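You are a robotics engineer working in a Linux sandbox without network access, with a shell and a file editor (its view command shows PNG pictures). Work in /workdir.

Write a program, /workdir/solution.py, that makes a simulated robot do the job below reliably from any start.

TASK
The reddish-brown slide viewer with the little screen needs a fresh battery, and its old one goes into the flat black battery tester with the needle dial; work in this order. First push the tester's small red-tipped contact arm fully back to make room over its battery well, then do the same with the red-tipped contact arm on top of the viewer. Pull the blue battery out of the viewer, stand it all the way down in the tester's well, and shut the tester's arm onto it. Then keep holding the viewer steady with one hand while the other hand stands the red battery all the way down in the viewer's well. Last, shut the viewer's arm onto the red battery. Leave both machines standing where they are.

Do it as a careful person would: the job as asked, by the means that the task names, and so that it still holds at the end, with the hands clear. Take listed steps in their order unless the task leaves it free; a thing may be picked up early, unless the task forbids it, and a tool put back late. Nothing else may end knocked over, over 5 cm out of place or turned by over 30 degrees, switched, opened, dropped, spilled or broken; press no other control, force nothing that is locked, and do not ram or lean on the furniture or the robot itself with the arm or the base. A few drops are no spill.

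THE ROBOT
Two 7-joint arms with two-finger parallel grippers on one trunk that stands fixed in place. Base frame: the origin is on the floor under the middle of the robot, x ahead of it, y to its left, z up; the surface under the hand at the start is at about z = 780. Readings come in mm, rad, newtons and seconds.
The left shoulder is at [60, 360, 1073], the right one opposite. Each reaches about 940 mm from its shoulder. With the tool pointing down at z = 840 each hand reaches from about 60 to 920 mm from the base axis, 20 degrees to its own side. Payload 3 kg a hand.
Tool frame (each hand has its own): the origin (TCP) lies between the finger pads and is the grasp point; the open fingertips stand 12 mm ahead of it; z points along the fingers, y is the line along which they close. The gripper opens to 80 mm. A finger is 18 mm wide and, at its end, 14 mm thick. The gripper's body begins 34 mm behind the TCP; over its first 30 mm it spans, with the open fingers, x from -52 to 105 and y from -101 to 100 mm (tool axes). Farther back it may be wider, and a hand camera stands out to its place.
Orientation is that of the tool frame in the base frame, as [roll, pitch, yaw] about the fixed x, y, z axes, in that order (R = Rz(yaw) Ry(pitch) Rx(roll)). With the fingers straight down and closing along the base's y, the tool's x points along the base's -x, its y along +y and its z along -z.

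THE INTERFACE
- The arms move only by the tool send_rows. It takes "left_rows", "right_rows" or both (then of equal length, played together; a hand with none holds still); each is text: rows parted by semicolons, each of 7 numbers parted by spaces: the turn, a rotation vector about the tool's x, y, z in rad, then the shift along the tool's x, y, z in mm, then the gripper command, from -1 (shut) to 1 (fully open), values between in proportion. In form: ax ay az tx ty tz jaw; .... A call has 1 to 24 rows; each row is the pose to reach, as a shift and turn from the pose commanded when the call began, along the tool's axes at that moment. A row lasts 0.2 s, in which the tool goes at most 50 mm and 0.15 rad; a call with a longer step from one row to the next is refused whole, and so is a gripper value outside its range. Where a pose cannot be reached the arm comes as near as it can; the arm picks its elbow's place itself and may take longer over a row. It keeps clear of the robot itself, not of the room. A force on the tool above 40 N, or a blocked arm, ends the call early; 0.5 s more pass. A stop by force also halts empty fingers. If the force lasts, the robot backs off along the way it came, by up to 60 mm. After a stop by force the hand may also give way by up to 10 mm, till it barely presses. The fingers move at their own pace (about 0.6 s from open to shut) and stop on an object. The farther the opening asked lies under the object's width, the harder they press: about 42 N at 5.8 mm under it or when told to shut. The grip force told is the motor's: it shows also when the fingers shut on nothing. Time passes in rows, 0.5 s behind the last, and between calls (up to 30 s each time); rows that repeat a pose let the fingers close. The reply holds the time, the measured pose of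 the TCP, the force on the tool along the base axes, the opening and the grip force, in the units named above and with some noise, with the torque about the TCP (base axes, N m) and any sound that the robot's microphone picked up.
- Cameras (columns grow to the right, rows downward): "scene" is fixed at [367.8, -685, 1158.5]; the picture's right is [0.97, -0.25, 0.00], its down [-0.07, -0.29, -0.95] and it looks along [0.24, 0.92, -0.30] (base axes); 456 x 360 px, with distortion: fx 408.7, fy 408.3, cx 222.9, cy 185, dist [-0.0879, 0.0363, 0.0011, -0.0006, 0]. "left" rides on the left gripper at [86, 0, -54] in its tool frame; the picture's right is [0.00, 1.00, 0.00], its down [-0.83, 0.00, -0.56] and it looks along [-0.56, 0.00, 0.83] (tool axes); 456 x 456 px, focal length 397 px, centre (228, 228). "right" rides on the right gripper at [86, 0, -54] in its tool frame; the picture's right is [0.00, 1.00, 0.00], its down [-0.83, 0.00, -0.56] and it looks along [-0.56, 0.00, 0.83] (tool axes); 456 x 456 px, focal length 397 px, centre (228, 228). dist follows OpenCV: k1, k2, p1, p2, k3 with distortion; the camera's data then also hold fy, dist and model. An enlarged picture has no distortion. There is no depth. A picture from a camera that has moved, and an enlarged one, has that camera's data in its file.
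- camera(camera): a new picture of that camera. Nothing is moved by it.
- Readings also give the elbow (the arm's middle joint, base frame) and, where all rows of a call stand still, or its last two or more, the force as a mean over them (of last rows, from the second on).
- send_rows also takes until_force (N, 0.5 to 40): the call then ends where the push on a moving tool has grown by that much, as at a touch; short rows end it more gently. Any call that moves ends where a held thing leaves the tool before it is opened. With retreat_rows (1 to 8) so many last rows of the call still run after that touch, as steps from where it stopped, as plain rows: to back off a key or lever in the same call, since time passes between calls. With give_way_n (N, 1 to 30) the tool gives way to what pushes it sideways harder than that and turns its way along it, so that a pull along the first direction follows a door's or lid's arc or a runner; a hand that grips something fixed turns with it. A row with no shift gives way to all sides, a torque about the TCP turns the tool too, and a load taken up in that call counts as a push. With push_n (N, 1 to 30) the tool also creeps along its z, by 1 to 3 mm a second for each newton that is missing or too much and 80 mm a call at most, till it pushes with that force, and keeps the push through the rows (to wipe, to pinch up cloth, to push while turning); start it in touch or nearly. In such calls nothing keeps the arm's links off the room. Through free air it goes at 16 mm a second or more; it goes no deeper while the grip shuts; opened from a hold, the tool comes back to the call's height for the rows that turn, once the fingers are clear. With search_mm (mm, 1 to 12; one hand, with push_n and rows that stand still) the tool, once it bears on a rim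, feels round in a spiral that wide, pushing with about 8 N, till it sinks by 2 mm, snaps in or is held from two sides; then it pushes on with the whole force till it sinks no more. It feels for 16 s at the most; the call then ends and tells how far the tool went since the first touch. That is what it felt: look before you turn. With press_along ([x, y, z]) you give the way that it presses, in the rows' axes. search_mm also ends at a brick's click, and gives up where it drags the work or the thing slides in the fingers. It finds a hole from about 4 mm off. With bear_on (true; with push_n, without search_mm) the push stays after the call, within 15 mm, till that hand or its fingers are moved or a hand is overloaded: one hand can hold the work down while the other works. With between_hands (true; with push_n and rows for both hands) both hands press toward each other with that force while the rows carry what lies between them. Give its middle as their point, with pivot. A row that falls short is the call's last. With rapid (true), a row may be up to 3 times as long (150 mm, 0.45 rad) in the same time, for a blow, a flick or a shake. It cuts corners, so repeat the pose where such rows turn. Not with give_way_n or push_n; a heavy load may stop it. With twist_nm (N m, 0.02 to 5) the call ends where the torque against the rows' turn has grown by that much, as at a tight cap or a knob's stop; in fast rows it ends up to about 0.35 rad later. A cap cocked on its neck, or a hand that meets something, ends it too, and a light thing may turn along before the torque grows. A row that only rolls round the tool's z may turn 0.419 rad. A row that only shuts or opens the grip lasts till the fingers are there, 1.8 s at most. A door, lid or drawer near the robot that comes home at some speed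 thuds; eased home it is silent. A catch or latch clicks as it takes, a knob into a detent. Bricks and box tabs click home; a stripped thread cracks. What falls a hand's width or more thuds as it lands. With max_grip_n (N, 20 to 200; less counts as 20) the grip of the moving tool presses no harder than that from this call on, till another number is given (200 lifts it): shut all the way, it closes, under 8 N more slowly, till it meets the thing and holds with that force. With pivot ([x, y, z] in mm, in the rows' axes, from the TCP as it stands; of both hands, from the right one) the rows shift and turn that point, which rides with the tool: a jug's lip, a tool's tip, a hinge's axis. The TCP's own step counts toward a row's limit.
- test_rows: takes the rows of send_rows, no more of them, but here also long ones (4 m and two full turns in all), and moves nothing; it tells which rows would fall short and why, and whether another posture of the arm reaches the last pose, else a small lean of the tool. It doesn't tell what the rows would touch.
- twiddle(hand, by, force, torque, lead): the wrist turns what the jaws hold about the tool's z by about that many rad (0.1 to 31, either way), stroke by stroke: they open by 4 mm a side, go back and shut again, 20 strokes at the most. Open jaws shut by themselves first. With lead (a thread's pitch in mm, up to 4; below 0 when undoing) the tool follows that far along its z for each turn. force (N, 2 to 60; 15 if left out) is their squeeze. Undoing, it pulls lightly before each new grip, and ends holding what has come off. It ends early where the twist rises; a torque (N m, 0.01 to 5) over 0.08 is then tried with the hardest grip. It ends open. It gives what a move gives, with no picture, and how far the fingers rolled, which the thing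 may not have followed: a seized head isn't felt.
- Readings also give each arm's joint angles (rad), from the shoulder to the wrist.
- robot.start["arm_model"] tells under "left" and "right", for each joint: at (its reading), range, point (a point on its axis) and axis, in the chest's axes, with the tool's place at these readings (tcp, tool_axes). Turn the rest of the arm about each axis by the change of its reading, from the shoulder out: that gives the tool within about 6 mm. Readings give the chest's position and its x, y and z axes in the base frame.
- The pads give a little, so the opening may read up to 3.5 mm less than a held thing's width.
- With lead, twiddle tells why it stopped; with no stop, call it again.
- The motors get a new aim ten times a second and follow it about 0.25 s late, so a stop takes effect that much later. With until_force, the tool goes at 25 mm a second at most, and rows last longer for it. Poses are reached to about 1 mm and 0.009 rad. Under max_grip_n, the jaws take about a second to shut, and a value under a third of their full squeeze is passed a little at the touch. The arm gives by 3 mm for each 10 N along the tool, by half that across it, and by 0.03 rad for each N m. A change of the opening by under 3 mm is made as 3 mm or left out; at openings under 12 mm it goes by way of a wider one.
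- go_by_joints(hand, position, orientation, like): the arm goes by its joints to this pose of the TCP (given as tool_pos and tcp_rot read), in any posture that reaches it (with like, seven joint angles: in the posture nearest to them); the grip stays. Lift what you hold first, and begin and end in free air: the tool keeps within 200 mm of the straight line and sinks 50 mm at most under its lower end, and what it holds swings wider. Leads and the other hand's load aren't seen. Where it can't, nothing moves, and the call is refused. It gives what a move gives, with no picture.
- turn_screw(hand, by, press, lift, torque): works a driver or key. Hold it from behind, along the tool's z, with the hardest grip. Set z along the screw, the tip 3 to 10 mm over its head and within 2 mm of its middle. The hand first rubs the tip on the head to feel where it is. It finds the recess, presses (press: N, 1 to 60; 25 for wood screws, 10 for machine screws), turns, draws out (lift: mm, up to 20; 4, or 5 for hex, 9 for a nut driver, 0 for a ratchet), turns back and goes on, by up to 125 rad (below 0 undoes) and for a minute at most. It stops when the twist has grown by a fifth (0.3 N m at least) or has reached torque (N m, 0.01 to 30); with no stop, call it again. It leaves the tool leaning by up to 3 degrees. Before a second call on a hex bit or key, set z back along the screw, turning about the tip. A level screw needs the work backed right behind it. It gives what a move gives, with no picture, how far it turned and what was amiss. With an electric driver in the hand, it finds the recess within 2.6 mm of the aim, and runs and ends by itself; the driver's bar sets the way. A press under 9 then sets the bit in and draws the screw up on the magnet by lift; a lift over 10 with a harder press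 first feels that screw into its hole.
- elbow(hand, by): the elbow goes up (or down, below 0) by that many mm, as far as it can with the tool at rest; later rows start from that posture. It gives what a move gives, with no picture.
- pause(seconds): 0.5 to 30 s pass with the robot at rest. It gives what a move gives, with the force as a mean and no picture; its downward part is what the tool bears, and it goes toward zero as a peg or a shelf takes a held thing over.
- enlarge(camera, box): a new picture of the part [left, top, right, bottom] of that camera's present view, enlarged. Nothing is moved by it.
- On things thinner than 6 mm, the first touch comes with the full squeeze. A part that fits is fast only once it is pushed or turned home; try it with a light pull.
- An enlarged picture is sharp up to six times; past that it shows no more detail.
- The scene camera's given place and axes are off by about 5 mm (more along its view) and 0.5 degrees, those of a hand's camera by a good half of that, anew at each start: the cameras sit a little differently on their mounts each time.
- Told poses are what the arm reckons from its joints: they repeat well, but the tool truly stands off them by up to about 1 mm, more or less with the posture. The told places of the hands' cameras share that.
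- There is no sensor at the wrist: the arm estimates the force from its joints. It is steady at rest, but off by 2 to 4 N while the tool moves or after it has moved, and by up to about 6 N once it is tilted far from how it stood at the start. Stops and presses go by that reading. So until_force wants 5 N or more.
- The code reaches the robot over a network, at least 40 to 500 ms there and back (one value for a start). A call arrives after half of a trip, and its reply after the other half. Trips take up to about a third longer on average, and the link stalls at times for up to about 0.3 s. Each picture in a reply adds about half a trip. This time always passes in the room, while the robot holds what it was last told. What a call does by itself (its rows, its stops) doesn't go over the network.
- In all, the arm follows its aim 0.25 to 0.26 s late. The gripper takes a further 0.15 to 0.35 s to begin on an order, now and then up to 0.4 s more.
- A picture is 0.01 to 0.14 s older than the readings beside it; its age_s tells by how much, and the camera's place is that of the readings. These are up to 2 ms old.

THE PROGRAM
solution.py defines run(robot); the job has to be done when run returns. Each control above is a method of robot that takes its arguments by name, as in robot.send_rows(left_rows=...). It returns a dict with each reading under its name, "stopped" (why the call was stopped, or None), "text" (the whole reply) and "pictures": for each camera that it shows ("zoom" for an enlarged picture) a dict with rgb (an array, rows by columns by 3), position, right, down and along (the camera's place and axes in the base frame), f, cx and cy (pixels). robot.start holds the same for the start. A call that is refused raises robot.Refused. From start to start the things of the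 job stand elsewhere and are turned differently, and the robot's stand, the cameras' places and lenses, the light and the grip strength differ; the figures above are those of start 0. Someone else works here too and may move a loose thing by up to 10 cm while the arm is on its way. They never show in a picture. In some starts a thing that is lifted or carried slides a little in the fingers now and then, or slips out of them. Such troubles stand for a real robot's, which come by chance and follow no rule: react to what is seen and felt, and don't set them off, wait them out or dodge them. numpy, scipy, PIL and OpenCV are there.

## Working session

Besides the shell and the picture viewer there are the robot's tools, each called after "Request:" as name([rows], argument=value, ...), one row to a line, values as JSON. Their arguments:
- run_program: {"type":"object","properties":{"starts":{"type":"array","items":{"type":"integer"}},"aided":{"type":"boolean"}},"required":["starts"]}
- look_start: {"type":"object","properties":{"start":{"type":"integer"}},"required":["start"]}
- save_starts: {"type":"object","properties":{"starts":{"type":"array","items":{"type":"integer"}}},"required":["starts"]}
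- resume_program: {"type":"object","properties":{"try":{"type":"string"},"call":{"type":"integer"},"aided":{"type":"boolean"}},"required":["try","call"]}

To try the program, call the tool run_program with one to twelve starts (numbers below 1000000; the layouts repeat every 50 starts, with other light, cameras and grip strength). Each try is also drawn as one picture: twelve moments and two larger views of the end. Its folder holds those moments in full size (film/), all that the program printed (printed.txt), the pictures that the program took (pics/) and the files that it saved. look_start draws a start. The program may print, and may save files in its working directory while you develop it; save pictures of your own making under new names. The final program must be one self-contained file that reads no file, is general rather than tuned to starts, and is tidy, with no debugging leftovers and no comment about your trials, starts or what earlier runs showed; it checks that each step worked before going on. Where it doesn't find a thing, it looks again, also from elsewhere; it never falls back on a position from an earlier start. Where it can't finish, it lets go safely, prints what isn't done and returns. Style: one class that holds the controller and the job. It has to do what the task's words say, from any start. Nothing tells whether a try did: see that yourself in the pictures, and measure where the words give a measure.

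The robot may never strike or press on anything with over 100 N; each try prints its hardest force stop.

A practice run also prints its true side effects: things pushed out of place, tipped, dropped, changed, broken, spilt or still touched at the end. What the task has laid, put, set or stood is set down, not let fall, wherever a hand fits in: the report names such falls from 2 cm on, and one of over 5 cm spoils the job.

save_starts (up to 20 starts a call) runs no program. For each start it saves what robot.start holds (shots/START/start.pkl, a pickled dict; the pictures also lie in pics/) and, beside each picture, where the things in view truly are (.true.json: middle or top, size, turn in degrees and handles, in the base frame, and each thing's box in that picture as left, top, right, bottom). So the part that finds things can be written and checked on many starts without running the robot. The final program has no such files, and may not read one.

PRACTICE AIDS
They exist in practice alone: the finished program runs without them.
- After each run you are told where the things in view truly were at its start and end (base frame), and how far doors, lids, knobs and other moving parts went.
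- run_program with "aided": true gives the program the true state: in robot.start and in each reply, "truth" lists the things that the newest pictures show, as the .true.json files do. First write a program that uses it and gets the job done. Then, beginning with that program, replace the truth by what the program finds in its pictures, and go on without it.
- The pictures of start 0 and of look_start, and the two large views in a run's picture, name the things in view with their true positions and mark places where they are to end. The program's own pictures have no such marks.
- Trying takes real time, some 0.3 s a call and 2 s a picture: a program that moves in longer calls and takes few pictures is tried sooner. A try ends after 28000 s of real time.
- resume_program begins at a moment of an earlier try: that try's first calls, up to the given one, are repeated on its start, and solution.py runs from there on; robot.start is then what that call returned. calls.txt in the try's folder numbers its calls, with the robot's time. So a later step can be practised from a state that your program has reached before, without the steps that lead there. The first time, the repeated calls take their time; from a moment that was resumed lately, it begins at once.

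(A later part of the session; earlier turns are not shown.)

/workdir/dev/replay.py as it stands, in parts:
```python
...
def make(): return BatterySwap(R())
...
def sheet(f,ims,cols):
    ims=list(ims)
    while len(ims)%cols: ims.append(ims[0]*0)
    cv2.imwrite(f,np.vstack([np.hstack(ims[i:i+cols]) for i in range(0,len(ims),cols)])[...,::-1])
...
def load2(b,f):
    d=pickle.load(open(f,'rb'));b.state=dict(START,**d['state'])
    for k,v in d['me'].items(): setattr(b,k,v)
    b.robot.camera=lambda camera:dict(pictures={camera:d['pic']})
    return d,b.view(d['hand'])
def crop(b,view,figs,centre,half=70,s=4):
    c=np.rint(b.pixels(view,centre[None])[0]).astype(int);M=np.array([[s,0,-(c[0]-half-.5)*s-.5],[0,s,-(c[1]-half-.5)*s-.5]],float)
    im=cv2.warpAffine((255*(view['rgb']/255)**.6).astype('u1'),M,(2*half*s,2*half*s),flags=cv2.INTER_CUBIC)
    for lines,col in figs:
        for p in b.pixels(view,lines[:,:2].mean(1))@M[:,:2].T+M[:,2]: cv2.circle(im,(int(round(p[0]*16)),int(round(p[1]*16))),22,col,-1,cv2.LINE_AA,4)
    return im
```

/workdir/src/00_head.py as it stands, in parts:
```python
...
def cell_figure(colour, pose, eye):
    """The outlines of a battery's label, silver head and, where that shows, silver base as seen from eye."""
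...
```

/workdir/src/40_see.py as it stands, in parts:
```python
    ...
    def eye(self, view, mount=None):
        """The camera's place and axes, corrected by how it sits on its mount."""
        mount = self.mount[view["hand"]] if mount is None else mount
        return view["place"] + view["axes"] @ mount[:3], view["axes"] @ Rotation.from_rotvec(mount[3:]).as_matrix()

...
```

```bash
cd /workdir; cat src/00_head.py; cat src/20_plan.py
```

```text
"""Move a slide viewer's old battery into a battery tester and give the viewer a fresh one.

Lengths are in mm, angles in rad. Each machine has a frame of its own: the origin is on the table
under the middle of its well, X runs along the hinge of its contact arm, away from its body, and Y
points to the post that carries the arm.
"""
import cv2
import numpy as np
from scipy.ndimage import gaussian_filter1d
from scipy.spatial import cKDTree
from scipy.spatial.transform import Rotation

UP = np.array([0.0, 0.0, 1.0])
HANDS = ("left", "right")
OTHER = {"left": "right", "right": "left"}
SIDE = {"left": 1, "right": -1}
TABLE = 780.0
# The back of the table, where other things stand, begins so far behind the tester, and not before so far ahead.
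BEHIND_TESTER, NEAREST_BACK = 185.0, 770.0

# The machines in their own frames: boxes round body and control, heights of the top and of the well's floor.
BODY = {"tester": ((-105, -45, 0), (25, 35, 40)), "viewer": ((-105, -60, 0), (23, 25, 75))}
CONTROL = {"tester": ((-83, -39, 40), (-41, -11, 52)), "viewer": ((-20, -88, 16), (20, -60, 56))}
TOP = {"tester": 40.0, "viewer": 75.0}
FLOOR = {"tester": 15.0, "viewer": 45.0}

# The contact arms; places on them are given in the axes of arm_axes, from the hinge.
POST_Y = 20.4
ARM_SHUT, ARM_OPEN = np.radians(1.8), np.radians(100)
TIP_NEAR, TIP_FAR = 28.0, 41.5
TIP_CORNERS = np.array([(x, y, z) for x in (-8, 8) for y in (28, 41) for z in (-0.4, 3.8)])
ARM_SURFACE = np.array([(x, y, 5) for x in range(-8, 9) for y in np.linspace(TIP_NEAR, TIP_FAR, 14)]
                       + [(x, y, 2) for x in (-5, 0, 5) for y in range(8, 28, 3)])

# The batteries; heights count from the foot.
CELL_RADIUS, CELL_LENGTH = 13.0, 50.0
LABEL_FOOT, LABEL_HEAD, CAP = 1.55, 35.6, 47.3
LABEL_RADIUS, CAP_RADIUS = 12.8, 12.2

# The hands, and how they take a battery: grips are (lean, spin) as in attitude.
FINGER_END = np.array([(x, y, 12.0) for x in (-9, 9) for y in (-14, 14)])
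CAMERA_PLACE, CAMERA_TILT = np.array([86.0, 0.0, -54.0]), 0.598
HOLD_FORCE = 16.0
CELL_GAP = 38.0
GRIP_HEIGHT = 45.5
GRIPS = np.array([(lean, spin) for lean in (0.03, 0.15, 0.3, 0.45, 0.6) for spin in (np.pi, 0)])
# Grips from which a battery that stands on its head can be laid down.
TIPPING_GRIPS = np.array([(0.68, 0), (1.12, np.pi)])
# For a lying battery: ranges of (skew, lean, half turns of spin, height on it, cost), and how many to draw from each.
LYING_GRIPS = [((-0.5, 0.86, 1, 43, 0), (0.5, 0.92, 1, 43, 0), 100),
               ((-0.5, 0.4, 0, 40, 12), (0.5, 0.5, 0, 40, 12), 100),
               ((-1.6, -0.9, 0, 25, 50), (1.6, 0.9, 1, 25, 50), 600)]
NUDGES = [(0, 0, 0), (0, 1.3, 0), (0, -1.3, 0), (1.3, 0, 0), (-1.3, 0, 0), (0, 2.6, 0), (0, -2.6, 0)]

# A tint weighs the red, green and blue of a picture; marks are rectangles a little above a machine's top.
BRIGHT, SILVER = np.full(3, 1 / 3), np.array([-0.7, 0, 1])
TINT = {"red": np.array([1.0, -1, 0]), "blue": np.array([-1.0, 0, 1])}
VIVID = {"red": 0.45, "blue": 0.25}
PAINT = {"tester": -BRIGHT, "viewer": np.array([1.0, -2, 1])}
WELL_MARKS = [((-14.5, -14.5), (14.5, 14.5), 0, -BRIGHT), ((-9.1, -21.3), (9.1, -15), 0.35, BRIGHT)]
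MARKS = {"tester": WELL_MARKS + [((-96.7, -5.7), (-26.8, 28.4), 0.3, BRIGHT),
                                 ((-89.5, 19.4), (-33.8, 24.8), 0.3, -BRIGHT)],
         "viewer": WELL_MARKS + [((-91, -3.3), (-35.9, 3.3), 0, -BRIGHT)]}
GRID = 2.5
UNSEEN = dict(shown=0, share=0.0)
# Ranges of bearings in a machine's frame from which its contact arm is looked at.
ALL_ROUND = (0, 2 * np.pi)
ARM_SECTORS = [ALL_ROUND, (-0.6, 0.6), (2.5, 3.7), (-2.5, -0.6), (0.6, 2.5), ALL_ROUND]
# Places (camera, x, y) from above which the whole table is searched.
LOOKOUTS = [("right", 590, -190), ("left", 590, 140), ("right", 440, -330), ("left", 440, 260), ("right", 450, -30),
            ("right", 700, -300), ("left", 700, 30), ("right", 540, -500), ("left", 600, 400)]


def about_z(angle):
    return Rotation.from_euler("z", angle).as_matrix()


def attitude(heading, lean, spin):
    """Tool axes, fingers down, wrist leaning toward heading; spin 0 puts the camera on that side."""
    angles = np.stack(np.broadcast_arrays(heading, np.pi + lean, np.pi + spin), -1)
    return Rotation.from_euler("ZYZ", angles.reshape(-1, 3)).as_matrix().reshape(angles.shape[:-1] + (3, 3))


def combinations(*values):
    """Every combination of the given values, one a row."""
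    return np.stack(np.meshgrid(*values, indexing="ij"), -1).reshape(-1, len(values))


def grip_offset(turns):
    """From the TCP to the foot of a standing battery held by its head; a leaning hand stands back a little."""
    forward = turns[..., 2] * [1, 1, 0]
    return 8 * forward - GRIP_HEIGHT * UP


def from_above(places):
    """For each place a path that comes straight down on it."""
    return places[:, None] + np.outer([85, 40, 0], UP)


def hinge(name):
    return np.array([0.0, POST_Y, FLOOR[name] + CELL_LENGTH])


def arm_axes(angle):
    """Rows: along the hinge, along the contact arm, and the way it opens (machine frame)."""
    return np.array([[1, 0, 0], [0, -np.cos(angle), np.sin(angle)], [0, np.sin(angle), np.cos(angle)]])


def ball_gaps(centres, radii, others, other_radii):
    """Least gap between each set of balls in centres (..., n, 3) and all the other balls."""
    middle = others.reshape(-1, 3).mean(0)
    a, b = (centres - middle).astype("f4"), (others.reshape(-1, 3) - middle).astype("f4")
    squares = a.reshape(-1, 3) @ (-2 * b.T)
    squares += (b * b).sum(1)
    squares += (a * a).sum(-1).reshape(-1, 1)
    spans = np.sqrt(np.maximum(squares, 0, out=squares), out=squares)
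    spans -= np.resize(other_radii, len(b)).astype("f4")
    return (spans.min(1).reshape(a.shape[:-1]) - radii).min(-1)


def cheapest(ways):
    return sorted(ways, key=lambda way: way["cost"])


def favour(ways, others):
    """The ways, of which those are made dear that share their hand and grip with none of the others."""
    shared = {(way["hand"], *way["grip"]) for way in others}
    return [dict(way, cost=way["cost"] + 40 * ((way["hand"], *way["grip"]) not in shared)) for way in ways]


def divided(corners, counts):
    """Points that divide each side of a line through the corners into so many parts."""
    sides = [np.linspace(a, b, count, endpoint=False) for a, b, count in zip(corners, corners[1:], counts)]
    return np.vstack(sides + [corners[-1]])


def strokes(corners, tint, spacing=None):
    """A line through the corners as strokes (start, end, tint); the tint is stronger on their left."""
    if spacing:
        corners = divided(corners, np.ceil(np.linalg.norm(np.diff(corners, axis=0), axis=1) / spacing).astype(int))
    return np.stack([corners[:-1], corners[1:], np.tile(tint, (len(corners) - 1, 1))], 1)


def placed(figure, origin, axes):
    return np.concatenate([origin + figure[:, :2] @ axes.T, figure[:, 2:]], 1)


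def top_figure(name, spacing):
    """The outlines of the marks on a machine's top, in its own frame."""
    return np.vstack([strokes([(a, b, z), (c, b, z), (c, d, z), (a, d, z), (a, b, z)] + TOP[name] * UP, tint, spacing)
                      for (a, b), (c, d), z, tint in MARKS[name]])


def cell_axes(pose):
    """A battery's pose is (x, y, z of its middle, heading, tilt); the third of these axes points to its head."""
    return Rotation.from_euler("ZY", pose[3:]).as_matrix()


def cell_pose(foot, axis):
    return np.r_[foot + axis * CELL_LENGTH / 2, np.arctan2(axis[1], axis[0]), np.arccos(np.clip(axis[2], -1, 1))]


def cell_ends(pose):
    """A battery's foot and the direction to its head."""
    axis = cell_axes(pose)[:, 2]
    return pose[:3] - axis * CELL_LENGTH / 2, axis


def lies(pose):
    return abs(np.cos(pose[4])) < 0.5


def upended(pose):
    return np.r_[pose[:3], pose[3] + np.pi, np.pi - pose[4]]


def rest_height(tilt):
    """How high a battery's middle is above what it rests on."""
    return CELL_RADIUS * np.abs(np.sin(tilt)) + CELL_LENGTH / 2 * np.abs(np.cos(tilt))


def cell_figure(colour, pose, eye):
    """The outlines of a battery's label, silver head and, where that shows, silver base as seen from eye."""
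    axes, foot = cell_axes(pose), cell_ends(pose)[0]
    x, y, z = (eye - foot) @ axes
    half = np.arccos(min(CELL_RADIUS / np.hypot(x, y), 0.99))
    far = 2 * np.pi - half if z > CAP else -half

    def line(corners, counts, tint):
        angle, height = divided(corners, counts).T
        angle, radius = angle + np.arctan2(y, x), np.interp(height, (LABEL_HEAD, CAP), (LABEL_RADIUS, CAP_RADIUS))
        return strokes(np.c_[radius * np.cos(angle), radius * np.sin(angle), height], tint)

    label = [(-half, LABEL_FOOT), (half, LABEL_FOOT), (half, LABEL_HEAD), (-half, LABEL_HEAD), (-half, LABEL_FOOT)]
    head = [(half, LABEL_HEAD), (half, CAP), (far, CAP), (far, LABEL_HEAD)]
    base = [(2 * np.pi - half if z < 0 else half, 0), (half, 0)]
    lines = [line(label, (14, 10, 14, 10), TINT[colour]), line(head, (3, 14, 3), SILVER), line(base, (14,), SILVER)]
    return placed(np.vstack(lines), foot, axes)


def sample(image, pixels):
    maps = pixels.reshape(-1, pixels.shape[-2], 2).astype("f4")
    colours = cv2.remap(image, maps, None, cv2.INTER_LINEAR, borderMode=cv2.BORDER_REPLICATE)
    return colours.reshape(pixels.shape[:-1] + (3,))


def across(ends):
    """Middles of strokes in a picture, and the directions to their left."""
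    way = ends[..., 1, :] - ends[..., 0, :]
    return ends.mean(-2), way[..., ::-1] * [1, -1] / (np.linalg.norm(way, axis=-1, keepdims=True) + 1e-9)


def solve(misfits, trust, values, prior, spread, tolerance):
    """Robust least squares: values within about spread of prior at which the misfits, in pixels, vanish."""
    for _ in range(5):
        now = misfits(values)
        slopes = np.stack([(misfits(values + 1e-3 * step) - now) * 1e3 for step in np.diag(spread)])
        weighted = slopes * trust / (1 + (now / tolerance) ** 2) ** 2
        pull = weighted @ now + (values - prior) / np.maximum(spread, 1e-6)
        values = values - spread * np.linalg.solve(weighted @ slopes.T + np.eye(len(values)), pull)
    return values


def trusted(fit, shown, share=0.55):
    return fit["shown"] >= shown and fit["share"] >= share


def best_fit(fits, enough=35):
    """The fit with the greatest share; one of which less than enough shows counts for less."""
    return max(fits, key=lambda fit: fit["share"] * min(fit["shown"], enough), default=UNSEEN)


    # ---------------------------------------------------------------- planning

    def feasible(self, hand, turns, paths, costs, touched, variety, gap=0.0, **notes):
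        """The ways (fixed tool axes, a path that starts in free air) that the hand can follow, cheapest first."""
        keep, joints, postures, balls = np.arange(len(turns)), None, [], []
        rooms = np.full(len(turns), np.inf)
        for k in range(paths.shape[1]):
            joints, good = self.reach(hand, paths[keep, k], turns[keep], joints, variety)
            centres, radii = self.balls(hand, joints, gap)
            rooms = np.minimum(rooms, self.room_gaps(centres, radii, touched))
            good &= rooms > 2
            postures, balls = [p[good] for p in postures + [joints]], [b[good] for b in balls + [centres]]
            keep, joints, rooms = keep[good], joints[good], rooms[good]
        chain = self.chain[hand]
        slack = np.min([np.minimum(p - chain["low"], chain["high"] - p).min(1) for p in postures], 0)
        costs = (costs[keep] + 0.5 * np.maximum(12 - rooms, 0) + 25 * np.maximum(0.2 - slack, 0)
                 + 2 * joints[:, 2] ** 2 + joints[:, 4] ** 2)
        return [dict(hand=hand, turn=turns[keep[i]], path=paths[keep[i]], joints=postures[0][i], cost=costs[i],
                     balls=np.stack([b[i] for b in balls]), radii=radii,
                     **{key: values[keep[i]] for key, values in notes.items()}) for i in np.argsort(costs)]

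    def nearby(self, ways):
        """The ways, made dearer by how far their arm has to go to reach them."""
        return [dict(way, cost=way["cost"] + np.abs(way["joints"] - self.joints(way["hand"])).sum()) for way in ways]

    def ways_to_hold(self, name, hand, effort):
        """Ways to press the shut fingertips on a free patch of the machine's top; a well tilted hand is steadiest."""
        origin, axes = self.frame(name)
        low, high = np.array(BODY[name], float)[:, :2]
        spots = np.clip(self.random.uniform(low, high, (3000 * effort, 2)), low + 11, high - 11)
        slot = (name == "viewer") & (np.abs(spots[:, 1]) < 8)
        spots = spots[~slot & ((spots[:, 0] < -35) | (spots[:, 1] < -35))]
        heading, lean = self.random.uniform((0, 0.15), (2 * np.pi, 1.35), (len(spots), 2)).T
        turns = attitude(heading, lean, self.random.choice([0, np.pi], len(spots)))
        edge = 12 * turns[:, :, 2] - 9 * turns[:, :, 0] * np.sign(turns[:, 2:, 0])
        places = origin + np.c_[spots, np.full(len(spots), TOP[name])] @ axes.T - edge
        costs = np.interp(lean, (0.8, 0.98, 1.35), (10, 2, 4)) + 0.06 * np.abs(spots - (low + high) / 2).sum(1)
        ways = self.feasible(hand, turns, np.stack([places + 50 * UP, places], 1), costs,
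                             lambda owner, part: (owner, part) == (name, "body"), 0.2 * effort ** 0.7)
        return [dict(way, name=name) for way in ways]

    def push_place(self, name, turn, angle, anchor, spot, opening):
        """TCP at which the shut fingertips meet the arm, their anchor over spot (all in the machine frame)."""
        axes = arm_axes(angle)
        away = axes[2] * (-1 if opening else 1)
        place = hinge(name) + np.r_[spot, 0] @ axes - anchor
        surface = ARM_SURFACE * [1, 1, 0 if opening else 1] + [0, 0, 0.5]
        starts, way = (hinge(name) + surface @ axes - place) @ turn, away @ turn + 1e-9
        bounds = (np.array([[-9, -14, -12], [9, 14, 12]])[:, None] - starts) / way
        enter, leave = bounds.min(0).max(1), bounds.max(0).min(1)
        return place - away * enter[enter < leave].min()

    def opening_path(self, name, turn):
        """TCP places that bring a fingertip corner under the arm's tip and carry it back to its stop."""
        corners = FINGER_END @ turn.T
        anchor = corners[np.argmax(corners[:, 1] + corners[:, 2])]
        outward = -turn[:, 2] * [1, 1, 0] / np.hypot(*turn[:2, 2])
        bearing = np.degrees(np.arctan2(outward[0], -outward[1]))
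        offset = np.interp(abs(bearing), [0, 20, 45, 70, 90], [14, 9, 6.5, 4.5, 3])
        sweep = []
        for angle in np.linspace(self.angle[name], ARM_OPEN + 0.06, 10):
            deeper = 3 * np.clip(angle / 0.4, 0, 1)
            spot = (np.sign(bearing) * (offset - deeper), 36 - deeper)
            sweep.append(self.push_place(name, turn, angle, anchor, spot, True))
        entry = sweep[0] - 6 * arm_axes(self.angle[name])[2]
        entry[2] = max(entry[2], TOP[name] + 3 - corners[:, 2].min())
        aside = entry + 14 * outward
        return np.array([aside + 65 * UP - 15 * turn[:, 2], aside, entry] + sweep[1:])

    def shutting_path(self, name, turn):
        """TCP places that bring the fingertips behind the arm and carry it down onto the battery."""
        corners = FINGER_END @ turn.T
        weights = np.exp(-(corners[:, 1] + corners[:, 2]) / 4)
        anchor = weights @ corners / weights.sum()
        sweep = [self.push_place(name, turn, angle, anchor, (0, 32 + 3 * np.cos(angle)), False)
                 for angle in np.linspace(self.angle[name], ARM_SHUT, 10)]
        behind = sweep[0] + 7 * arm_axes(self.angle[name])[2]
        return np.array([behind + 50 * UP, behind + 20 * UP, behind] + sweep[1:])

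    def ways_to_swing(self, name, opening, effort):
        """Ways for either hand to push the contact arm open or shut."""
        origin, axes = self.frame(name)
        leans = (0.45, 1.05) if opening else (0.03, 0.7)
        bearing, lean = self.random.uniform((-2.1, leans[0]), (2.1, leans[1]), (100 * effort, 2)).T
        spin = self.random.choice([0, np.pi], len(lean))
        local = attitude(bearing - np.pi / 2, lean, spin)
        make = self.opening_path if opening else self.shutting_path
        paths = origin + np.array([make(name, turn) for turn in local]) @ axes.T
        costs = 4 * (spin == 0) + 8 * np.abs(lean - (0.7 if opening else 0.25))
        return [way for hand in HANDS for way in self.feasible(
            hand, axes @ local, paths[:, [0, 1, 2, 5, 8, 11]], costs,
            lambda owner, part: owner == name and part != "control", 0.15 * effort ** 0.7)]

    def ways_at_well(self, name, effort):
        """Ways to have the fingers round the head of a battery that stands in the well; the carried one, if any."""
        origin, axes = self.frame(name)
        carrier, grips = self.carrier(), GRIPS
        if carrier:
            foot, axis = self.carried[carrier]
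            if -foot @ axis < GRIP_HEIGHT - 4:
                return []
            lean = np.arctan2(axis[0], -axis[2])
            grips = np.array([(lean, np.pi), (-lean, 0)])
        grips = np.tile(grips, (90 * effort // len(grips), 1))
        lean, spin = grips.T
        skew = self.random.uniform(-0.44, 0.44, len(grips))
        turns = axes @ attitude(skew - np.pi / 2, lean, spin)
        places = origin + FLOOR[name] * UP - (turns @ foot if carrier else grip_offset(turns))
        costs = 25 * skew ** 2 + 8 * np.abs(lean - 0.25) + 2 * (spin == 0)
        ways = [way for hand in ([carrier] if carrier else HANDS) for way in self.feasible(
            hand, turns, from_above(places), costs, lambda owner, part: owner == name and part != "control",
            0.15 * effort ** 0.7, CELL_GAP, grip=grips)]
        return self.nearby(ways) if carrier else ways

    def ways_to_pick(self, colour, effort):
        """Ways to grip a loose battery so that it can be stood up, else laid down or at least moved to free room."""
        pose = self.loose[colour]
        foot, axis = cell_ends(pose)

        def touched(owner, part):
            return owner in (colour, "table")

        if not lies(pose):
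            grips = np.tile(GRIPS if axis[2] > 0 else np.vstack([GRIPS[:4], *[TIPPING_GRIPS] * 3]), (40 * effort, 1))
            turns = attitude(self.random.uniform(0, 2 * np.pi, len(grips)), *grips.T)
            places = pose[:3] - CELL_LENGTH / 2 * UP - grip_offset(turns)
            costs = 50.0 * (axis[2] < 0) * (grips[:, 0] < TIPPING_GRIPS[:, 0].min())
            gaps = self.random.choice([40, 56], len(grips))
        else:
            skew, lean, spin, along, costs = np.vstack([self.random.uniform(low, high, (count * effort, 5))
                                                        for low, high, count in LYING_GRIPS]).T
            grips = np.c_[lean, np.pi * np.round(spin)]
            turns, places = attitude(pose[3] + skew, *grips.T), foot + np.outer(along, axis) + 4 * UP
            costs = costs + 30 * np.sin(2 * skew) ** 2 + 15 * np.abs(skew)
            askew = np.abs(skew) + self.random.uniform(0, 0.3, len(skew))
            gaps = np.array([40, 56, 72])[np.digitize(askew, (0.2, 0.75))]
        sightlines = np.linspace(pose[:3], places + turns @ CAMERA_PLACE, 7, axis=1)[:, 1:]
        costs, ways = costs + 6 * (gaps == 40) + 25 * (self.room_gaps(sightlines, np.zeros(6), touched) < 8), []
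        for gap in np.unique(gaps):
            mine = gaps == gap
            ways += [dict(way, gap=gap) for hand in HANDS for way in self.feasible(
                hand, turns[mine], from_above(places[mine]), costs[mine], touched, 0.1 * effort, gap, grip=grips[mine])]
        return ways

    def ways_to_set_down(self, hand):
        """Ways to put the carried battery down in line with the tester, as near upright as the grip allows."""
        (foot, axis), line = self.carried[hand], self.machine["tester"][0]
        x, y, heading = self.random.uniform((line - 90, -250, 0), (line + 50, 250, 2 * np.pi), (1000, 3)).T
        crosswise, lean = abs(axis[1]) > 0.5, np.arctan2(axis[0], -axis[2])
        tilts = self.random.choice([np.pi / 2] if crosswise else [0, np.pi / 2, np.pi], len(x))
        turns = attitude(heading, 0 if crosswise else lean - np.copysign(tilts, lean), np.pi)
        spots = np.c_[x, y, TABLE + rest_height(tilts)]
        room = self.room_gaps(spots[:, None], np.zeros(1), lambda owner, part: owner == "table")
        costs = 0.02 * np.abs(y) + 0.3 * np.maximum(120 - room, 0) + 32 * tilts + 8 * (turns @ axis)[:, 0]
        paths = from_above(spots - turns @ (foot + axis * CELL_LENGTH / 2))
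        return cheapest(self.nearby(self.feasible(hand, turns, paths, costs, lambda owner, part: owner == "table",
                                                  0.15, 72, tilt=tilts)))

    def pair_up(self, name, ways_for):
        """The best of the ways together with a hold of the other hand that leaves it room, or (None, None)."""
        best, chosen = np.inf, (None, None)
        for effort in (1, 5):
            holds = {}
            for way in cheapest(ways_for(effort)):
                if way["cost"] >= best:
                    break
                hand = OTHER[way["hand"]]
                if hand not in holds:
                    holds[hand] = self.ways_to_hold(name, hand, effort) + [self.holding] * self.holds(hand, name)
                options = [hold for hold in holds[hand] if hold["cost"] + way["cost"] < best]
                if not options:
                    continue
                centres, radii = np.stack([hold["balls"][-1] for hold in options]), options[0]["radii"]
                near = np.flatnonzero(ball_gaps(centres[:, ::4], radii[::4], way["balls"][-1], way["radii"]) > 8)
                for i, gap in zip(near, ball_gaps(centres[near], radii, way["balls"], way["radii"])):
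                    cost = way["cost"] + options[i]["cost"] + max(28 - gap, 0)
                    if gap > 8 and cost < best:
                        best, chosen = cost, (way, options[i])
            if best < 22:
                break
        return chosen
```

```bash
cd /workdir; cat src/10_kin.py src/30_move.py
```

```text
class BatterySwap:
    """The controller of both arms and the job that they do.

    A way is a plan for one hand: fixed tool axes (turn), TCP places (path), the posture at its start, the balls
    that the arm fills along it, and a cost. A carried battery is kept as its foot and axis in the tool frame.
    """

    def __init__(self, robot):
        self.robot = robot
        self.state = robot.start
        self.random = np.random.default_rng(1)
        self.chain = {hand: self.read_chain(hand) for hand in HANDS}
        self.aim = {hand: self.tool(hand) for hand in HANDS}
        self.jaw = {hand: 1.0 for hand in HANDS}
        self.rest = {hand: self.reach(hand, np.array([[380, 470 * SIDE[hand], 1080]]),
                                      attitude([np.pi], 0, 0))[0][0] for hand in HANDS}
        self.mount = {hand: np.zeros(6) for hand in HANDS}
        self.machine = {}
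        self.angle = {"tester": 0.0, "viewer": ARM_SHUT}
        self.loaded = {"tester": None, "viewer": "blue"}
        self.loose = {}
        self.carried = {hand: None for hand in HANDS}
        self.holding = None
        self.back, self.clutter = NEAREST_BACK, None

    # ---------------------------------------------------------------- kinematics

    def read_chain(self, hand):
        model = self.state["arm_model"][hand]
        axes, origin = np.array(self.state["chest axes"]), np.array(self.state["chest position"])
        axis = np.array(model["axis"]) @ axes
        axis /= np.linalg.norm(axis, axis=1, keepdims=True)
        limits = np.array(model["range"]) + [0.16, -0.16]
        limits[3, 0] = 0.62
        return dict(at=np.array(model["at"]), low=limits[:, 0], high=limits[:, 1], axis=axis,
                    cross=np.cross(np.eye(3), axis[:, None]), point=np.array(model["point"]) @ axes + origin,
                    tcp=np.array(model["tcp"]) @ axes + origin,
                    tool=Rotation.from_matrix((np.array(model["tool_axes"]) @ axes).T).as_matrix())

    def forward(self, hand, joints):
        """Points and axes of the joints, the TCP and the tool axes for postures (n, 7)."""
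        chain = self.chain[hand]
        turn, shift, points, axes = np.eye(3)[None], np.zeros((len(joints), 3)), [], []
        for j, cross in enumerate(chain["cross"]):
            points.append(turn @ chain["point"][j] + shift)
            angle = (joints[:, j] - chain["at"][j])[:, None, None]
            turn = turn @ (np.eye(3) + np.sin(angle) * cross + (1 - np.cos(angle)) * (cross @ cross))
            axes.append(turn @ chain["axis"][j])
            shift = points[-1] - turn @ chain["point"][j]
        return np.stack(points, 1), np.stack(axes, 1), turn @ chain["tcp"] + shift, turn @ chain["tool"]

    def reach(self, hand, places, turns, joints=None, variety=0.0):
        """Postures for n tool poses, and which of the poses they attain; variety scatters elbow and wrist."""
        chain = self.chain[hand]
        if joints is None:
            way = places - chain["point"][0]
            joints = np.tile([0, 0.4, 0, 1.7, 0, 1.0, 0], (len(places), 1))
            joints[:, 0] = -SIDE[hand] * np.arctan2(way[:, 1], way[:, 0])
            swivel, roll = variety * self.random.normal(size=(2, len(places)))
            joints += np.outer(swivel, [-0.8, 0, 1, 0, 0, 0, 0]) + np.outer(roll, [0, 0, 0, 0, 2, 0, 0])
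            _, axes, _, tool = self.forward(hand, joints)
            rest = tool.transpose(0, 2, 1) @ turns
            roll = np.arctan2(rest[:, 1, 0] - rest[:, 0, 1], rest[:, 0, 0] + rest[:, 1, 1])
            middle = (chain["low"][6] + chain["high"][6]) / 2
            roll *= np.sum(axes[:, 6] * tool[:, :, 2], 1)
            joints[:, 6] = (roll - middle + np.pi) % (2 * np.pi) + middle - np.pi
        joints, busy = np.clip(joints, chain["low"], chain["high"]), np.arange(len(places))
        for _ in range(25):
            if not len(busy):
                break
            points, axes, tcp, tool = self.forward(hand, joints[busy])
            twist = Rotation.from_matrix(turns[busy] @ tool.transpose(0, 2, 1)).as_rotvec()
            error = np.hstack([(places[busy] - tcp) / 300, twist])
            motion = np.concatenate([np.cross(axes, tcp[:, None] - points) / 300, axes], 2)
            step = motion @ np.linalg.solve(motion.transpose(0, 2, 1) @ motion + 0.002 * np.eye(6), error[..., None])
            step = step[..., 0] * np.minimum(1, 0.4 / (np.abs(step).max(1) + 1e-9))
            short = np.abs(error).max(1) > 0.002
            busy = busy[short]
            joints[busy] = np.clip(joints[busy] + step[short], chain["low"], chain["high"])
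        return joints, ~np.isin(np.arange(len(places)), busy)

    # ---------------------------------------------------------------- clearances

    def balls(self, hand, joints, gap=0.0, load=None):
        """Balls that cover the arm at postures (n, 7); the first eight are the fingers and their load."""
        side = SIDE[hand]
        finger = ((7, 3, 11), (12, -14, 12), (16, -27, 12))
        parts = [(0, k * (gap / 2 + y), z, r) for k in (-1, 1) for y, z, r in finger]
        parts += [(*(load[0] + load[1] * along), 16) if load else (0, 0, 0, 5) for along in (12, 36)]
        parts += [(x, y, -42, 9) for x in (-11, 11) for y in np.linspace(-92, 92, 12)]
        parts += [(0, y, z, 24) for y in np.linspace(-80, 80, 7) for z in (-59, -84)]
        parts += [(-40, y, z, 14) for y in (-6, 6) for z in (-55, -74)]
        parts += [(45, 0, -84, 12), (65, 0, -75, 12), (92, 0, -64, 26)]
        parts += [(0, side * 64, -130, 31), (0, -side * 76, -114, 26)]
        parts += [(0, 0, z, r) for z, r in ((-125, 47), (-160, 50), (-200, 52), (-245, 52))]
        parts = np.array(parts, float)
        points, axes, tcp, tool = self.forward(hand, joints)
        shoulder, upper, elbow, wrist = points[:, 0], points[:, 2], points[:, 3], points[:, 4]
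        along, aside = side * axes[:, 4], -side * axes[:, 5]
        links = [(wrist + along * a + aside * b, r) for a, b, r in (
            (0, 0, 62), (0, 45, 62), (0, 92, 60), (70, 80, 48), (130, 65, 48), (190, 35, 55), (250, 0, 62),
            (310, 0, 65), (370, 0, 65))]
        links += [(elbow + axes[:, 3] * k, 66) for k in (-50, 50)]
        links += [(shoulder + (upper - shoulder) * k, 70) for k in (0.3, 0.6, 0.9)]
        centres = np.concatenate([parts[:, :3] @ tool.transpose(0, 2, 1) + tcp[:, None],
                                  np.stack([centre for centre, _ in links], 1)], 1)
        return centres, np.r_[parts[:, 3], [radius for _, radius in links]]

    def present_balls(self, hand, joints=None):
        joints = self.joints(hand)[None] if joints is None else joints
        return self.balls(hand, joints, self.state[hand + "_gripper_width"], self.carried[hand])

    def frame(self, name):
        return self.machine[name][:3], about_z(self.machine[name][3])

    def boxes(self):
        """What stands on the table, as (owner, part, origin, axes, low corner, high corner)."""
        found = []
        for name in self.machine:
            origin, axes = self.frame(name)
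            pivot = hinge(name)
            parts = {"body": BODY[name], "control": CONTROL[name], "post": ((-9, 17, 0), (9, 24, pivot[2] + 4))}
            if self.loaded[name]:
                parts["cell"] = ((-13, -13, 0), (13, 13, pivot[2]))
            found += [(name, part, origin, axes, *corners) for part, corners in parts.items()]
            found.append((name, "arm", origin + axes @ pivot, axes @ arm_axes(self.angle[name]).T,
                          (-8, 0, 0), (8, TIP_FAR, 6)))
        return found + [(colour, "cell", pose[:3], cell_axes(pose), (-15, -15, -25), (15, 15, 27))
                        for colour, pose in self.loose.items()]

    def hand_boxes(self, hand):
        """The hand's fingers and their load, in the same form."""
        (tcp, turn), half = self.tool(hand), self.state[hand + "_gripper_width"] / 2
        found = [(hand, "finger", tcp, turn, (-10, y - 7, -25), (10, y + 7, 13)) for y in (-half - 8, half + 8)]
        if self.carried[hand]:
            foot, axis = np.array(self.carried[hand]) @ turn.T
            axes = cell_axes(cell_pose(foot, axis))
            found.append((hand, "cell", tcp + foot, axes, (-13, -13, 0), (13, 13, CELL_LENGTH)))
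        return found

    def crowding(self, places, margin):
        """How high other things may stand at places near the back and the ends of the table."""
        back = np.interp(places[..., 0] + margin - self.back, [0, 15, 80, 90, 150, 190], [0, 55, 55, 85, 85, 260])
        return np.maximum(back, np.interp(np.abs(places[..., 1]), [400, 440], [0, 35]))

    def room_gaps(self, centres, radii, touched=lambda owner, part: False):
        """Least gap to the room for each set of balls; the fingers may meet the parts that touched names."""
        crowded = self.crowding(centres, radii / 2)
        if self.clutter:
            crowded[(np.linalg.norm(centres[..., :2] - self.clutter["middle"], axis=-1) < 150) & (crowded < 100)] = 0
        gaps = centres[..., 2] - TABLE - crowded
        if touched("table", "top"):
            gaps[..., :8] = np.inf
        if self.clutter:
            gaps = np.minimum(gaps, self.clutter["points"].query(centres, distance_upper_bound=120)[0])
        gaps = np.minimum(gaps, np.hypot(centres[..., 0], centres[..., 1]) - 130)
        for owner, part, origin, axes, low, high in self.boxes():
            first = 8 if touched(owner, part) else 0
            local = (centres[..., first:, :] - origin) @ axes
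            outside = np.linalg.norm(local - np.clip(local, low, high), axis=-1)
            gaps[..., first:] = np.minimum(gaps[..., first:], outside)
        return (gaps - radii).min(-1)

    # ---------------------------------------------------------------- moving

    def tool(self, hand):
        return (np.array(self.state[hand + "_tool_pos"], float),
                Rotation.from_euler("xyz", self.state[hand + "_tcp_rot"]).as_matrix())

    def joints(self, hand):
        return np.array(self.state[hand + "_joint angles"], float)

    def carrier(self):
        return next((hand for hand in HANDS if self.carried[hand]), None)

    def holds(self, hand, name=None):
        """Whether the hand bears on a machine, or on the one named."""
        return bool(self.holding) and self.holding["hand"] == hand and name in (None, self.holding["name"])

    def settle_aim(self, hand, reply, place, turn):
        """Keep track of the commanded pose, from which the next rows count. True if the hand got there."""
        self.state = reply
        for side in HANDS:
            if reply[side + "_gripper_width"] < 1.5 * CELL_RADIUS:
                self.carried[side] = None
        reached, axes = self.tool(hand)
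        twist = Rotation.from_matrix(axes.T @ turn).magnitude()
        arrived = not reply["stopped"] and np.linalg.norm(reached - place) < 2.5 and twist < 0.03
        self.aim[hand] = (place, turn) if arrived else (reached, axes)
        return arrived

    def follow(self, hand, places, step=40.0, jaw=None, linger=0, **options):
        """Move through the places in straight lines, at most step mm a row. True if the hand got there."""
        start, turn = self.aim[hand]
        self.jaw[hand] = self.jaw[hand] if jaw is None else jaw
        points = [start]
        for place, most in zip(places, np.resize(step, len(places))):
            count = max(1, int(np.ceil(np.linalg.norm(place - points[-1]) / most)))
            points += list(np.linspace(points[-1], place, count + 1)[1:])
        points = points[1:] + [points[-1]] * linger
        for first in range(0, len(points), 24):
            start, axes = self.aim[hand]
            part = points[first:first + 24]
            twist = Rotation.from_matrix(axes.T @ turn).as_rotvec()
            rows = ";".join(" ".join(f"{value:.4f}" for value in (*twist, *((point - start) @ axes), self.jaw[hand]))
                            for point in part)
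            arrived = self.settle_aim(hand, self.robot.send_rows(**{hand + "_rows": rows}, **options), part[-1], turn)
            if self.state["stopped"]:
                return False
        return arrived

    def rise(self, hand, height):
        """Take the tool straight up to a height, slowly at first."""
        place = self.aim[hand][0]
        lift = max(height - place[2], 0)
        return self.follow(hand, place + np.outer([0.4, 1], UP) * lift, step=[9, 25])

    def set_jaw(self, hand, gap):
        if self.jaw[hand] != gap / 40 - 1:
            self.follow(hand, [], jaw=gap / 40 - 1, linger=1)

    def gaps(self, hand, postures):
        """For each posture, the gap to the room and the gap to the other arm."""
        centres, radii = self.present_balls(hand, postures)
        return np.c_[self.room_gaps(centres, radii), ball_gaps(centres, radii, *self.present_balls(OTHER[hand]))]

    def lifted(self, hand, joints, lifts):
        """The postures with the tool so much higher."""
        _, _, places, turns = self.forward(hand, joints)
        return self.reach(hand, places + np.outer(lifts, UP), turns, joints)[0]

    def route(self, hand, goal):
        """Postures to pass on a free way to the goal posture, or None: straight there, in an arch, or round about."""
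        ends = np.array([self.joints(hand), goal])
        end_gaps = self.gaps(hand, ends)
        if end_gaps[1].min() < 1:
            return None

        def free_part(a, b):
            postures = np.linspace(a, b, 3 + int(np.abs(b - a).max() / 0.05))
            from_ends = np.abs(postures[:, None] - ends).max(2)[..., None]
            wanted = np.minimum(28, (end_gaps - 3 + 25 * from_ends).min(1))
            free = np.r_[True, (self.gaps(hand, postures) > wanted).all(1)[1:], False]
            return postures[free.argmin() - 1], free[:-1].all()

        arches = ([ends[0], *self.lifted(hand, ends, [lift, lift]), goal] for lift in (0, 40, 80, 130))
        passed = next((arch for arch in arches if all(free_part(a, b)[1] for a, b in zip(arch, arch[1:]))), None)
        passed, stops = passed or self.detour(hand, ends, free_part), []
        while len(passed) > 1:
            last = next(i for i in range(len(passed) - 1, 0, -1) if i == 1 or free_part(passed[0], passed[i])[1])
            passed = passed[last:]
            stops.append(passed[0])
        return stops or None

    def detour(self, hand, ends, free_part):
        """Postures that join the two ends, if any are found; a random tree grows from each till they meet."""
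        chain, trees = self.chain[hand], ([[ends[0]]], [[ends[1]]])

        def grow(tree, target):
            branch = min(tree, key=lambda branch: np.linalg.norm(branch[-1] - target))
            posture, arrived = free_part(branch[-1], target)
            if arrived or np.abs(posture - branch[-1]).max() > 0:
                tree.append(branch + [posture])
            return arrived

        for turn in range(500):
            near, far = trees[turn % 2], trees[1 - turn % 2]
            tip = near[self.random.integers(len(near))][-1]
            target = tip + self.random.uniform(0, 0.6) * (self.rest[hand] - tip) + self.random.normal(0, 0.15, 7)
            grow(near, np.clip(target, chain["low"], chain["high"]))
            if grow(far, near[-1][-1]):
                return trees[0][-1] + trees[1][-1][::-1]
        return []

    def hop(self, hand, goal, pose=None):
        """Go to the posture straight in joint space; by halves if the tool would stray or the robot refuses."""
        start = self.joints(hand)
        _, _, places, turns = self.forward(hand, np.linspace(start, goal, 11))
        stray = np.linalg.norm(places - np.linspace(places[0], places[-1], 11), axis=1).max()
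        if stray < 170 and places[:, 2].min() > places[[0, -1], 2].min() - 35:
            place, turn = pose or (places[-1], turns[-1])
            try:
                reply = self.robot.go_by_joints(hand=hand, position=place.tolist(), like=goal.tolist(),
                                                orientation=Rotation.from_matrix(turn).as_euler("xyz").tolist())
                return self.settle_aim(hand, reply, place, turn)
            except self.robot.Refused:
                if np.abs(goal - start).max() < 0.5:
                    return False
        return self.hop(hand, (start + goal) / 2) and self.hop(hand, goal, pose)

    def go(self, hand, goal, pose=None):
        stops = self.route(hand, goal)
        return stops is not None and all(self.hop(hand, stop) for stop in stops[:-1]) and self.hop(hand, goal, pose)

    def park(self, hand):
        """Take the arm to its own side, the other one first if that one bars the way."""
        if np.abs(self.joints(hand) - self.rest[hand]).max() < 0.2 or self.go(hand, self.rest[hand]):
            return True
        other = OTHER[hand]
        return not self.holds(other) and self.go(other, self.rest[other]) and self.go(hand, self.rest[hand])

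    def take_up(self, way):
        """Bring the hand to the start of a way; an idle other arm that is near or in the way is sent aside."""
        hand, other, pose = way["hand"], OTHER[way["hand"]], (way["path"][0], way["turn"])
        gap = ball_gaps(way["balls"], way["radii"], *self.present_balls(other)).min()
        if self.holds(other):
            return self.go(hand, way["joints"], pose)
        if self.carried[other]:
            roomy = gap > 6
        else:
            roomy = min(gap, self.gaps(hand, np.linspace(self.joints(hand), way["joints"], 10))[1:, 1].min()) > 30
        return roomy and self.go(hand, way["joints"], pose) or self.park(other) and self.go(hand, way["joints"], pose)

    def hold(self, way):
        """Press one hand's fingertips on a machine's top and leave them bearing on it."""
        hand, name = way["hand"], way["name"]
        self.set_jaw(hand, 0)
        spot = way["path"][-1] - self.machine[name][:3]
        if not (self.take_up(way) and self.check_machine(self.view(hand), name)):
            return False
        spot = spot + self.machine[name][:3]
        self.holding = dict(way, cost=0)
        self.follow(hand, [spot + 20 * UP], step=30)
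        self.follow(hand, [spot + 5 * UP, spot - 5 * UP], step=[5, 1.5], until_force=7)
        if abs(self.tool(hand)[0][2] - spot[2]) > 3.5:
            return False
        self.follow(hand, [], linger=4, push_n=HOLD_FORCE, bear_on=True, press_along=(-way["turn"][2]).tolist())
        self.holding["balls"] = self.present_balls(hand)[0]
        return self.still_held()

    def still_held(self):
        return bool(self.holding) and self.state[self.holding["hand"] + "_wrist_force"][2] > 0.4 * HOLD_FORCE

    def let_go(self):
        """Lift the hand that bears on a machine, as far as the other arm leaves room."""
        if self.holding:
            hand, self.holding = self.holding["hand"], None
            self.aim[hand], lifts = self.tool(hand), np.array([20, 30, 40, 50])
            gaps = self.gaps(hand, self.lifted(hand, np.tile(self.joints(hand), (4, 1)), lifts))[:, 1]
            self.rise(hand, self.aim[hand][0][2] + lifts[np.argmax(np.minimum(gaps, 12) + lifts / 100)])
```

```bash
cd /workdir/dev; export OMP_NUM_THREADS=1; grep -n "DROPPED" -A25 ../runs/046_start624/log.txt | cut -c1-200 | head -50; ls ../runs/046_start624/*.pkl | tr '\n' ' '; cat > look46.py <<'E'
from replay import *
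b=make();ims=[]
for f in [glob.glob('../runs/046_start624/%d_*pkl'%n)[0] for n in (41,50,52)]+[glob.glob('../runs/046_start607/%d_*pkl'%n)[0] for n in (72,73,87)]:
    d,v=load2(b,f);col='blue' if '624' in f else 'red'
    p=b.loose[col];eye=b.eye(v)[0]
    ims.append(crop(b,v,[(cell_figure(col,p,eye),(0,255,0))],p[:3],half=120,s=2))
sheet('/tmp/a.png',ims,3)
E
python3 look46.py
```

```text
57:  128  252  75  DROPPED blue [234.8 -446.8 110.2]
58-  128  252  75  > find_cell blue
59-  128  252  76   = sight_in_well #22 blue tester -> fit(0 0.00 [586.6 141.1 819.9 0.000 0.000]) ERR 161.6 140.1 14.9 tilt 0.0 TRUE 0
60-  128  252  76   = sight_in_well #22 blue viewer -> fit(34 0.08 [723.5 -152.1 850.1 0.000 0.000]) ERR -83.5 153.9 57.1 tilt 0.0 TRUE 90
61-  128  254  76   = seek_cell #22 blue -> fit(0 0.00 0) 
62-  128  257  77   = sight_in_well #23 blue tester -> fit(0 0.00 [583.6 140.1 819.9 0.000 0.000]) ERR 158.6 139.1 14.9 tilt 0.0 TRUE 0
63-  128  257  77   = sight_in_well #23 blue viewer -> fit(0 0.00 [724.3 -148.3 850.1 0.000 0.000]) ERR -82.7 157.7 57.1 tilt 0.0 TRUE 90
64-  128  259  77   = seek_cell #23 blue -> fit(60 0.22 [831.1 -305.1 791.4 -0.025 1.571]) ERR 24.1 0.9 -1.6 tilt 90.0 TRUE 90
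65-  138  270  80   = face tester 0.20 -> right 
66-  138  271  81   = sight_in_well #24 blue tester -> fit(42 0.08 [587.7 143.7 819.8 0.000 0.000]) ERR 162.7 142.7 14.8 tilt 0.0 TRUE 0
67-  138  271  81   = sight_in_well #24 blue viewer -> fit(0 0.00 [728.3 -151.3 850.1 0.000 0.000]) ERR -78.7 154.7 57.1 tilt 0.0 TRUE 90
68-  138  276  81   = seek_cell #24 blue -> fit(68 0.16 [565.1 169.1 845.6 0.000 0.000]) ERR 140.1 168.1 40.6 tilt 0.0 TRUE 0
69-  144  283  82   = face viewer 0.20 -> right 
70-  144  284  83   = sight_in_well #25 blue tester -> fit(0 0.00 [587.6 144.1 819.9 0.000 0.000]) ERR 162.6 143.1 14.9 tilt 0.0 TRUE 0
71-  144  284  83   = sight_in_well #25 blue viewer -> fit(24 0.24 [728.2 -153.2 849.9 0.000 0.000]) ERR -78.8 152.8 56.9 tilt 0.0 TRUE 90
72-  144  287  83   = seek_cell #25 blue -> fit(0 0.00 0) 
73-  150  294  84   = overlook right 590 -190 -> True 
74-  150  295  85   = sight_in_well #26 blue tester -> fit(0 0.00 [583.6 144.1 819.9 0.000 0.000]) ERR 158.6 143.1 14.9 tilt 0.0 TRUE 0
75-  150  295  85   = sight_in_well #26 blue viewer -> fit(31 0.28 [725.0 -148.0 850.1 0.000 0.000]) ERR -82.0 158.0 57.1 tilt 0.0 TRUE 90
76-  150  298  85   = seek_cell #26 blue -> fit(68 0.67 [822.2 -303.5 793.0 -0.011 1.571]) ERR 15.2 2.5 -0.0 tilt 90.0 TRUE 90
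77-  150  298  85  > pick blue tester
78-  150  299  85   > measure_clutter [822.2 -303.5]
79-  156  308  86    = overlook right 812.18 -303.48 -> True 
80-  157  311  88    = overlook right 732.18 -303.48 -> True 
81-  164  324  92   = sight_loose #29 blue [822.2 -303.5 793.0 -0.011 1.571] -> fit(66 0.58 [806.9 -305.0 792.8 3.130 1.571]) ERR -0.1 1.0 -0.2 tilt 90.0 TRUE 90
82-  166  326  93  > pick blue tester
../runs/046_start624/01_left_looks.pkl ../runs/046_start624/02_right_looks.pkl ../runs/046_start624/03_left_looks.pkl ../runs/046_start624/04_right_looks.pkl ../runs/046_start624/05_right_looks.pkl ../runs/046_start624/06_left_looks.pkl ../runs/046_start624/07_left_calibrate.pkl ../runs/046_start624/08_left_calibrate.pkl ../runs/046_start624/09_left_calibrate.pkl ../runs/046_start624/10_right_calibrate.pkl ../runs/046_start624/11_right_calibrate.pkl ../runs/046_start624/12_right_calibrate.pkl ../runs/046_start624/13_right_survey.pkl ../runs/046_start624/14_left_hold.pkl ../runs/046_start624/15_right_swing.pkl ../runs/046_start624/16_right_check_arm.pkl ../runs/046_start624/17_right_hold.pkl ../runs/046_start624/18_left_swing.pkl ../runs/046_start624/19_left_check_arm.pkl ../runs/046_start624/20_left_hold.pkl ../runs/046_start624/21_right_pull.pkl ../runs/046_start624/22_left_looks.pkl ../runs/046_start624/23_right_looks.pkl ../runs/046_start624/24_right_looks.pkl ../runs/046_start624/25_right_looks.pkl ../runs/046_start624/26_right_looks.pkl ../runs/046_start624/27_right_measure_clutter.pkl ../runs/046_start624/28_right_measure_clutter.pkl ../runs/046_start624/29_right_pick.pkl ../runs/046_start624/30_right_pick.pkl ../runs/046_start624/31_right_pick.pkl ../runs/046_start624/32_right_pick.pkl ../runs/046_start624/33_right_pick.pkl ../runs/046_start624/34_right_pick.pkl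 ../runs/046_start624/35_right_pick.pkl ../runs/046_start624/36_right_pick.pkl ../runs/046_start624/37_right_pick.pkl ../runs/046_start624/38_right_pick.pkl ../runs/046_start624/39_right_pick.pkl ../runs/046_start624/40_right_pick.pkl ../runs/046_start624/41_right_pick.pkl ../runs/046_start624/42_right_pick.pkl ../runs/046_start624/43_right_pick.pkl ../runs/046_start624/44_right_pick.pkl ../runs/046_start624/45_right_pick.pkl ../runs/046_start624/46_right_pick.pkl ../runs/046_start624/47_right_pick.pkl ../runs/046_start624/48_right_pick.pkl ../runs/046_start624/49_right_pick.pkl ../runs/046_start624/50_right_measure_clutter.pkl ../runs/046_start624/51_right_measure_clutter.pkl ../runs/046_start624/52_right_pick.pkl ../runs/046_start624/53_right_pick.pkl ../runs/046_start624/54_right_pick.pkl ../runs/046_start624/55_right_pick.pkl ../runs/046_start624/56_right_pick.pkl ../runs/046_start624/57_right_pick.pkl 
```

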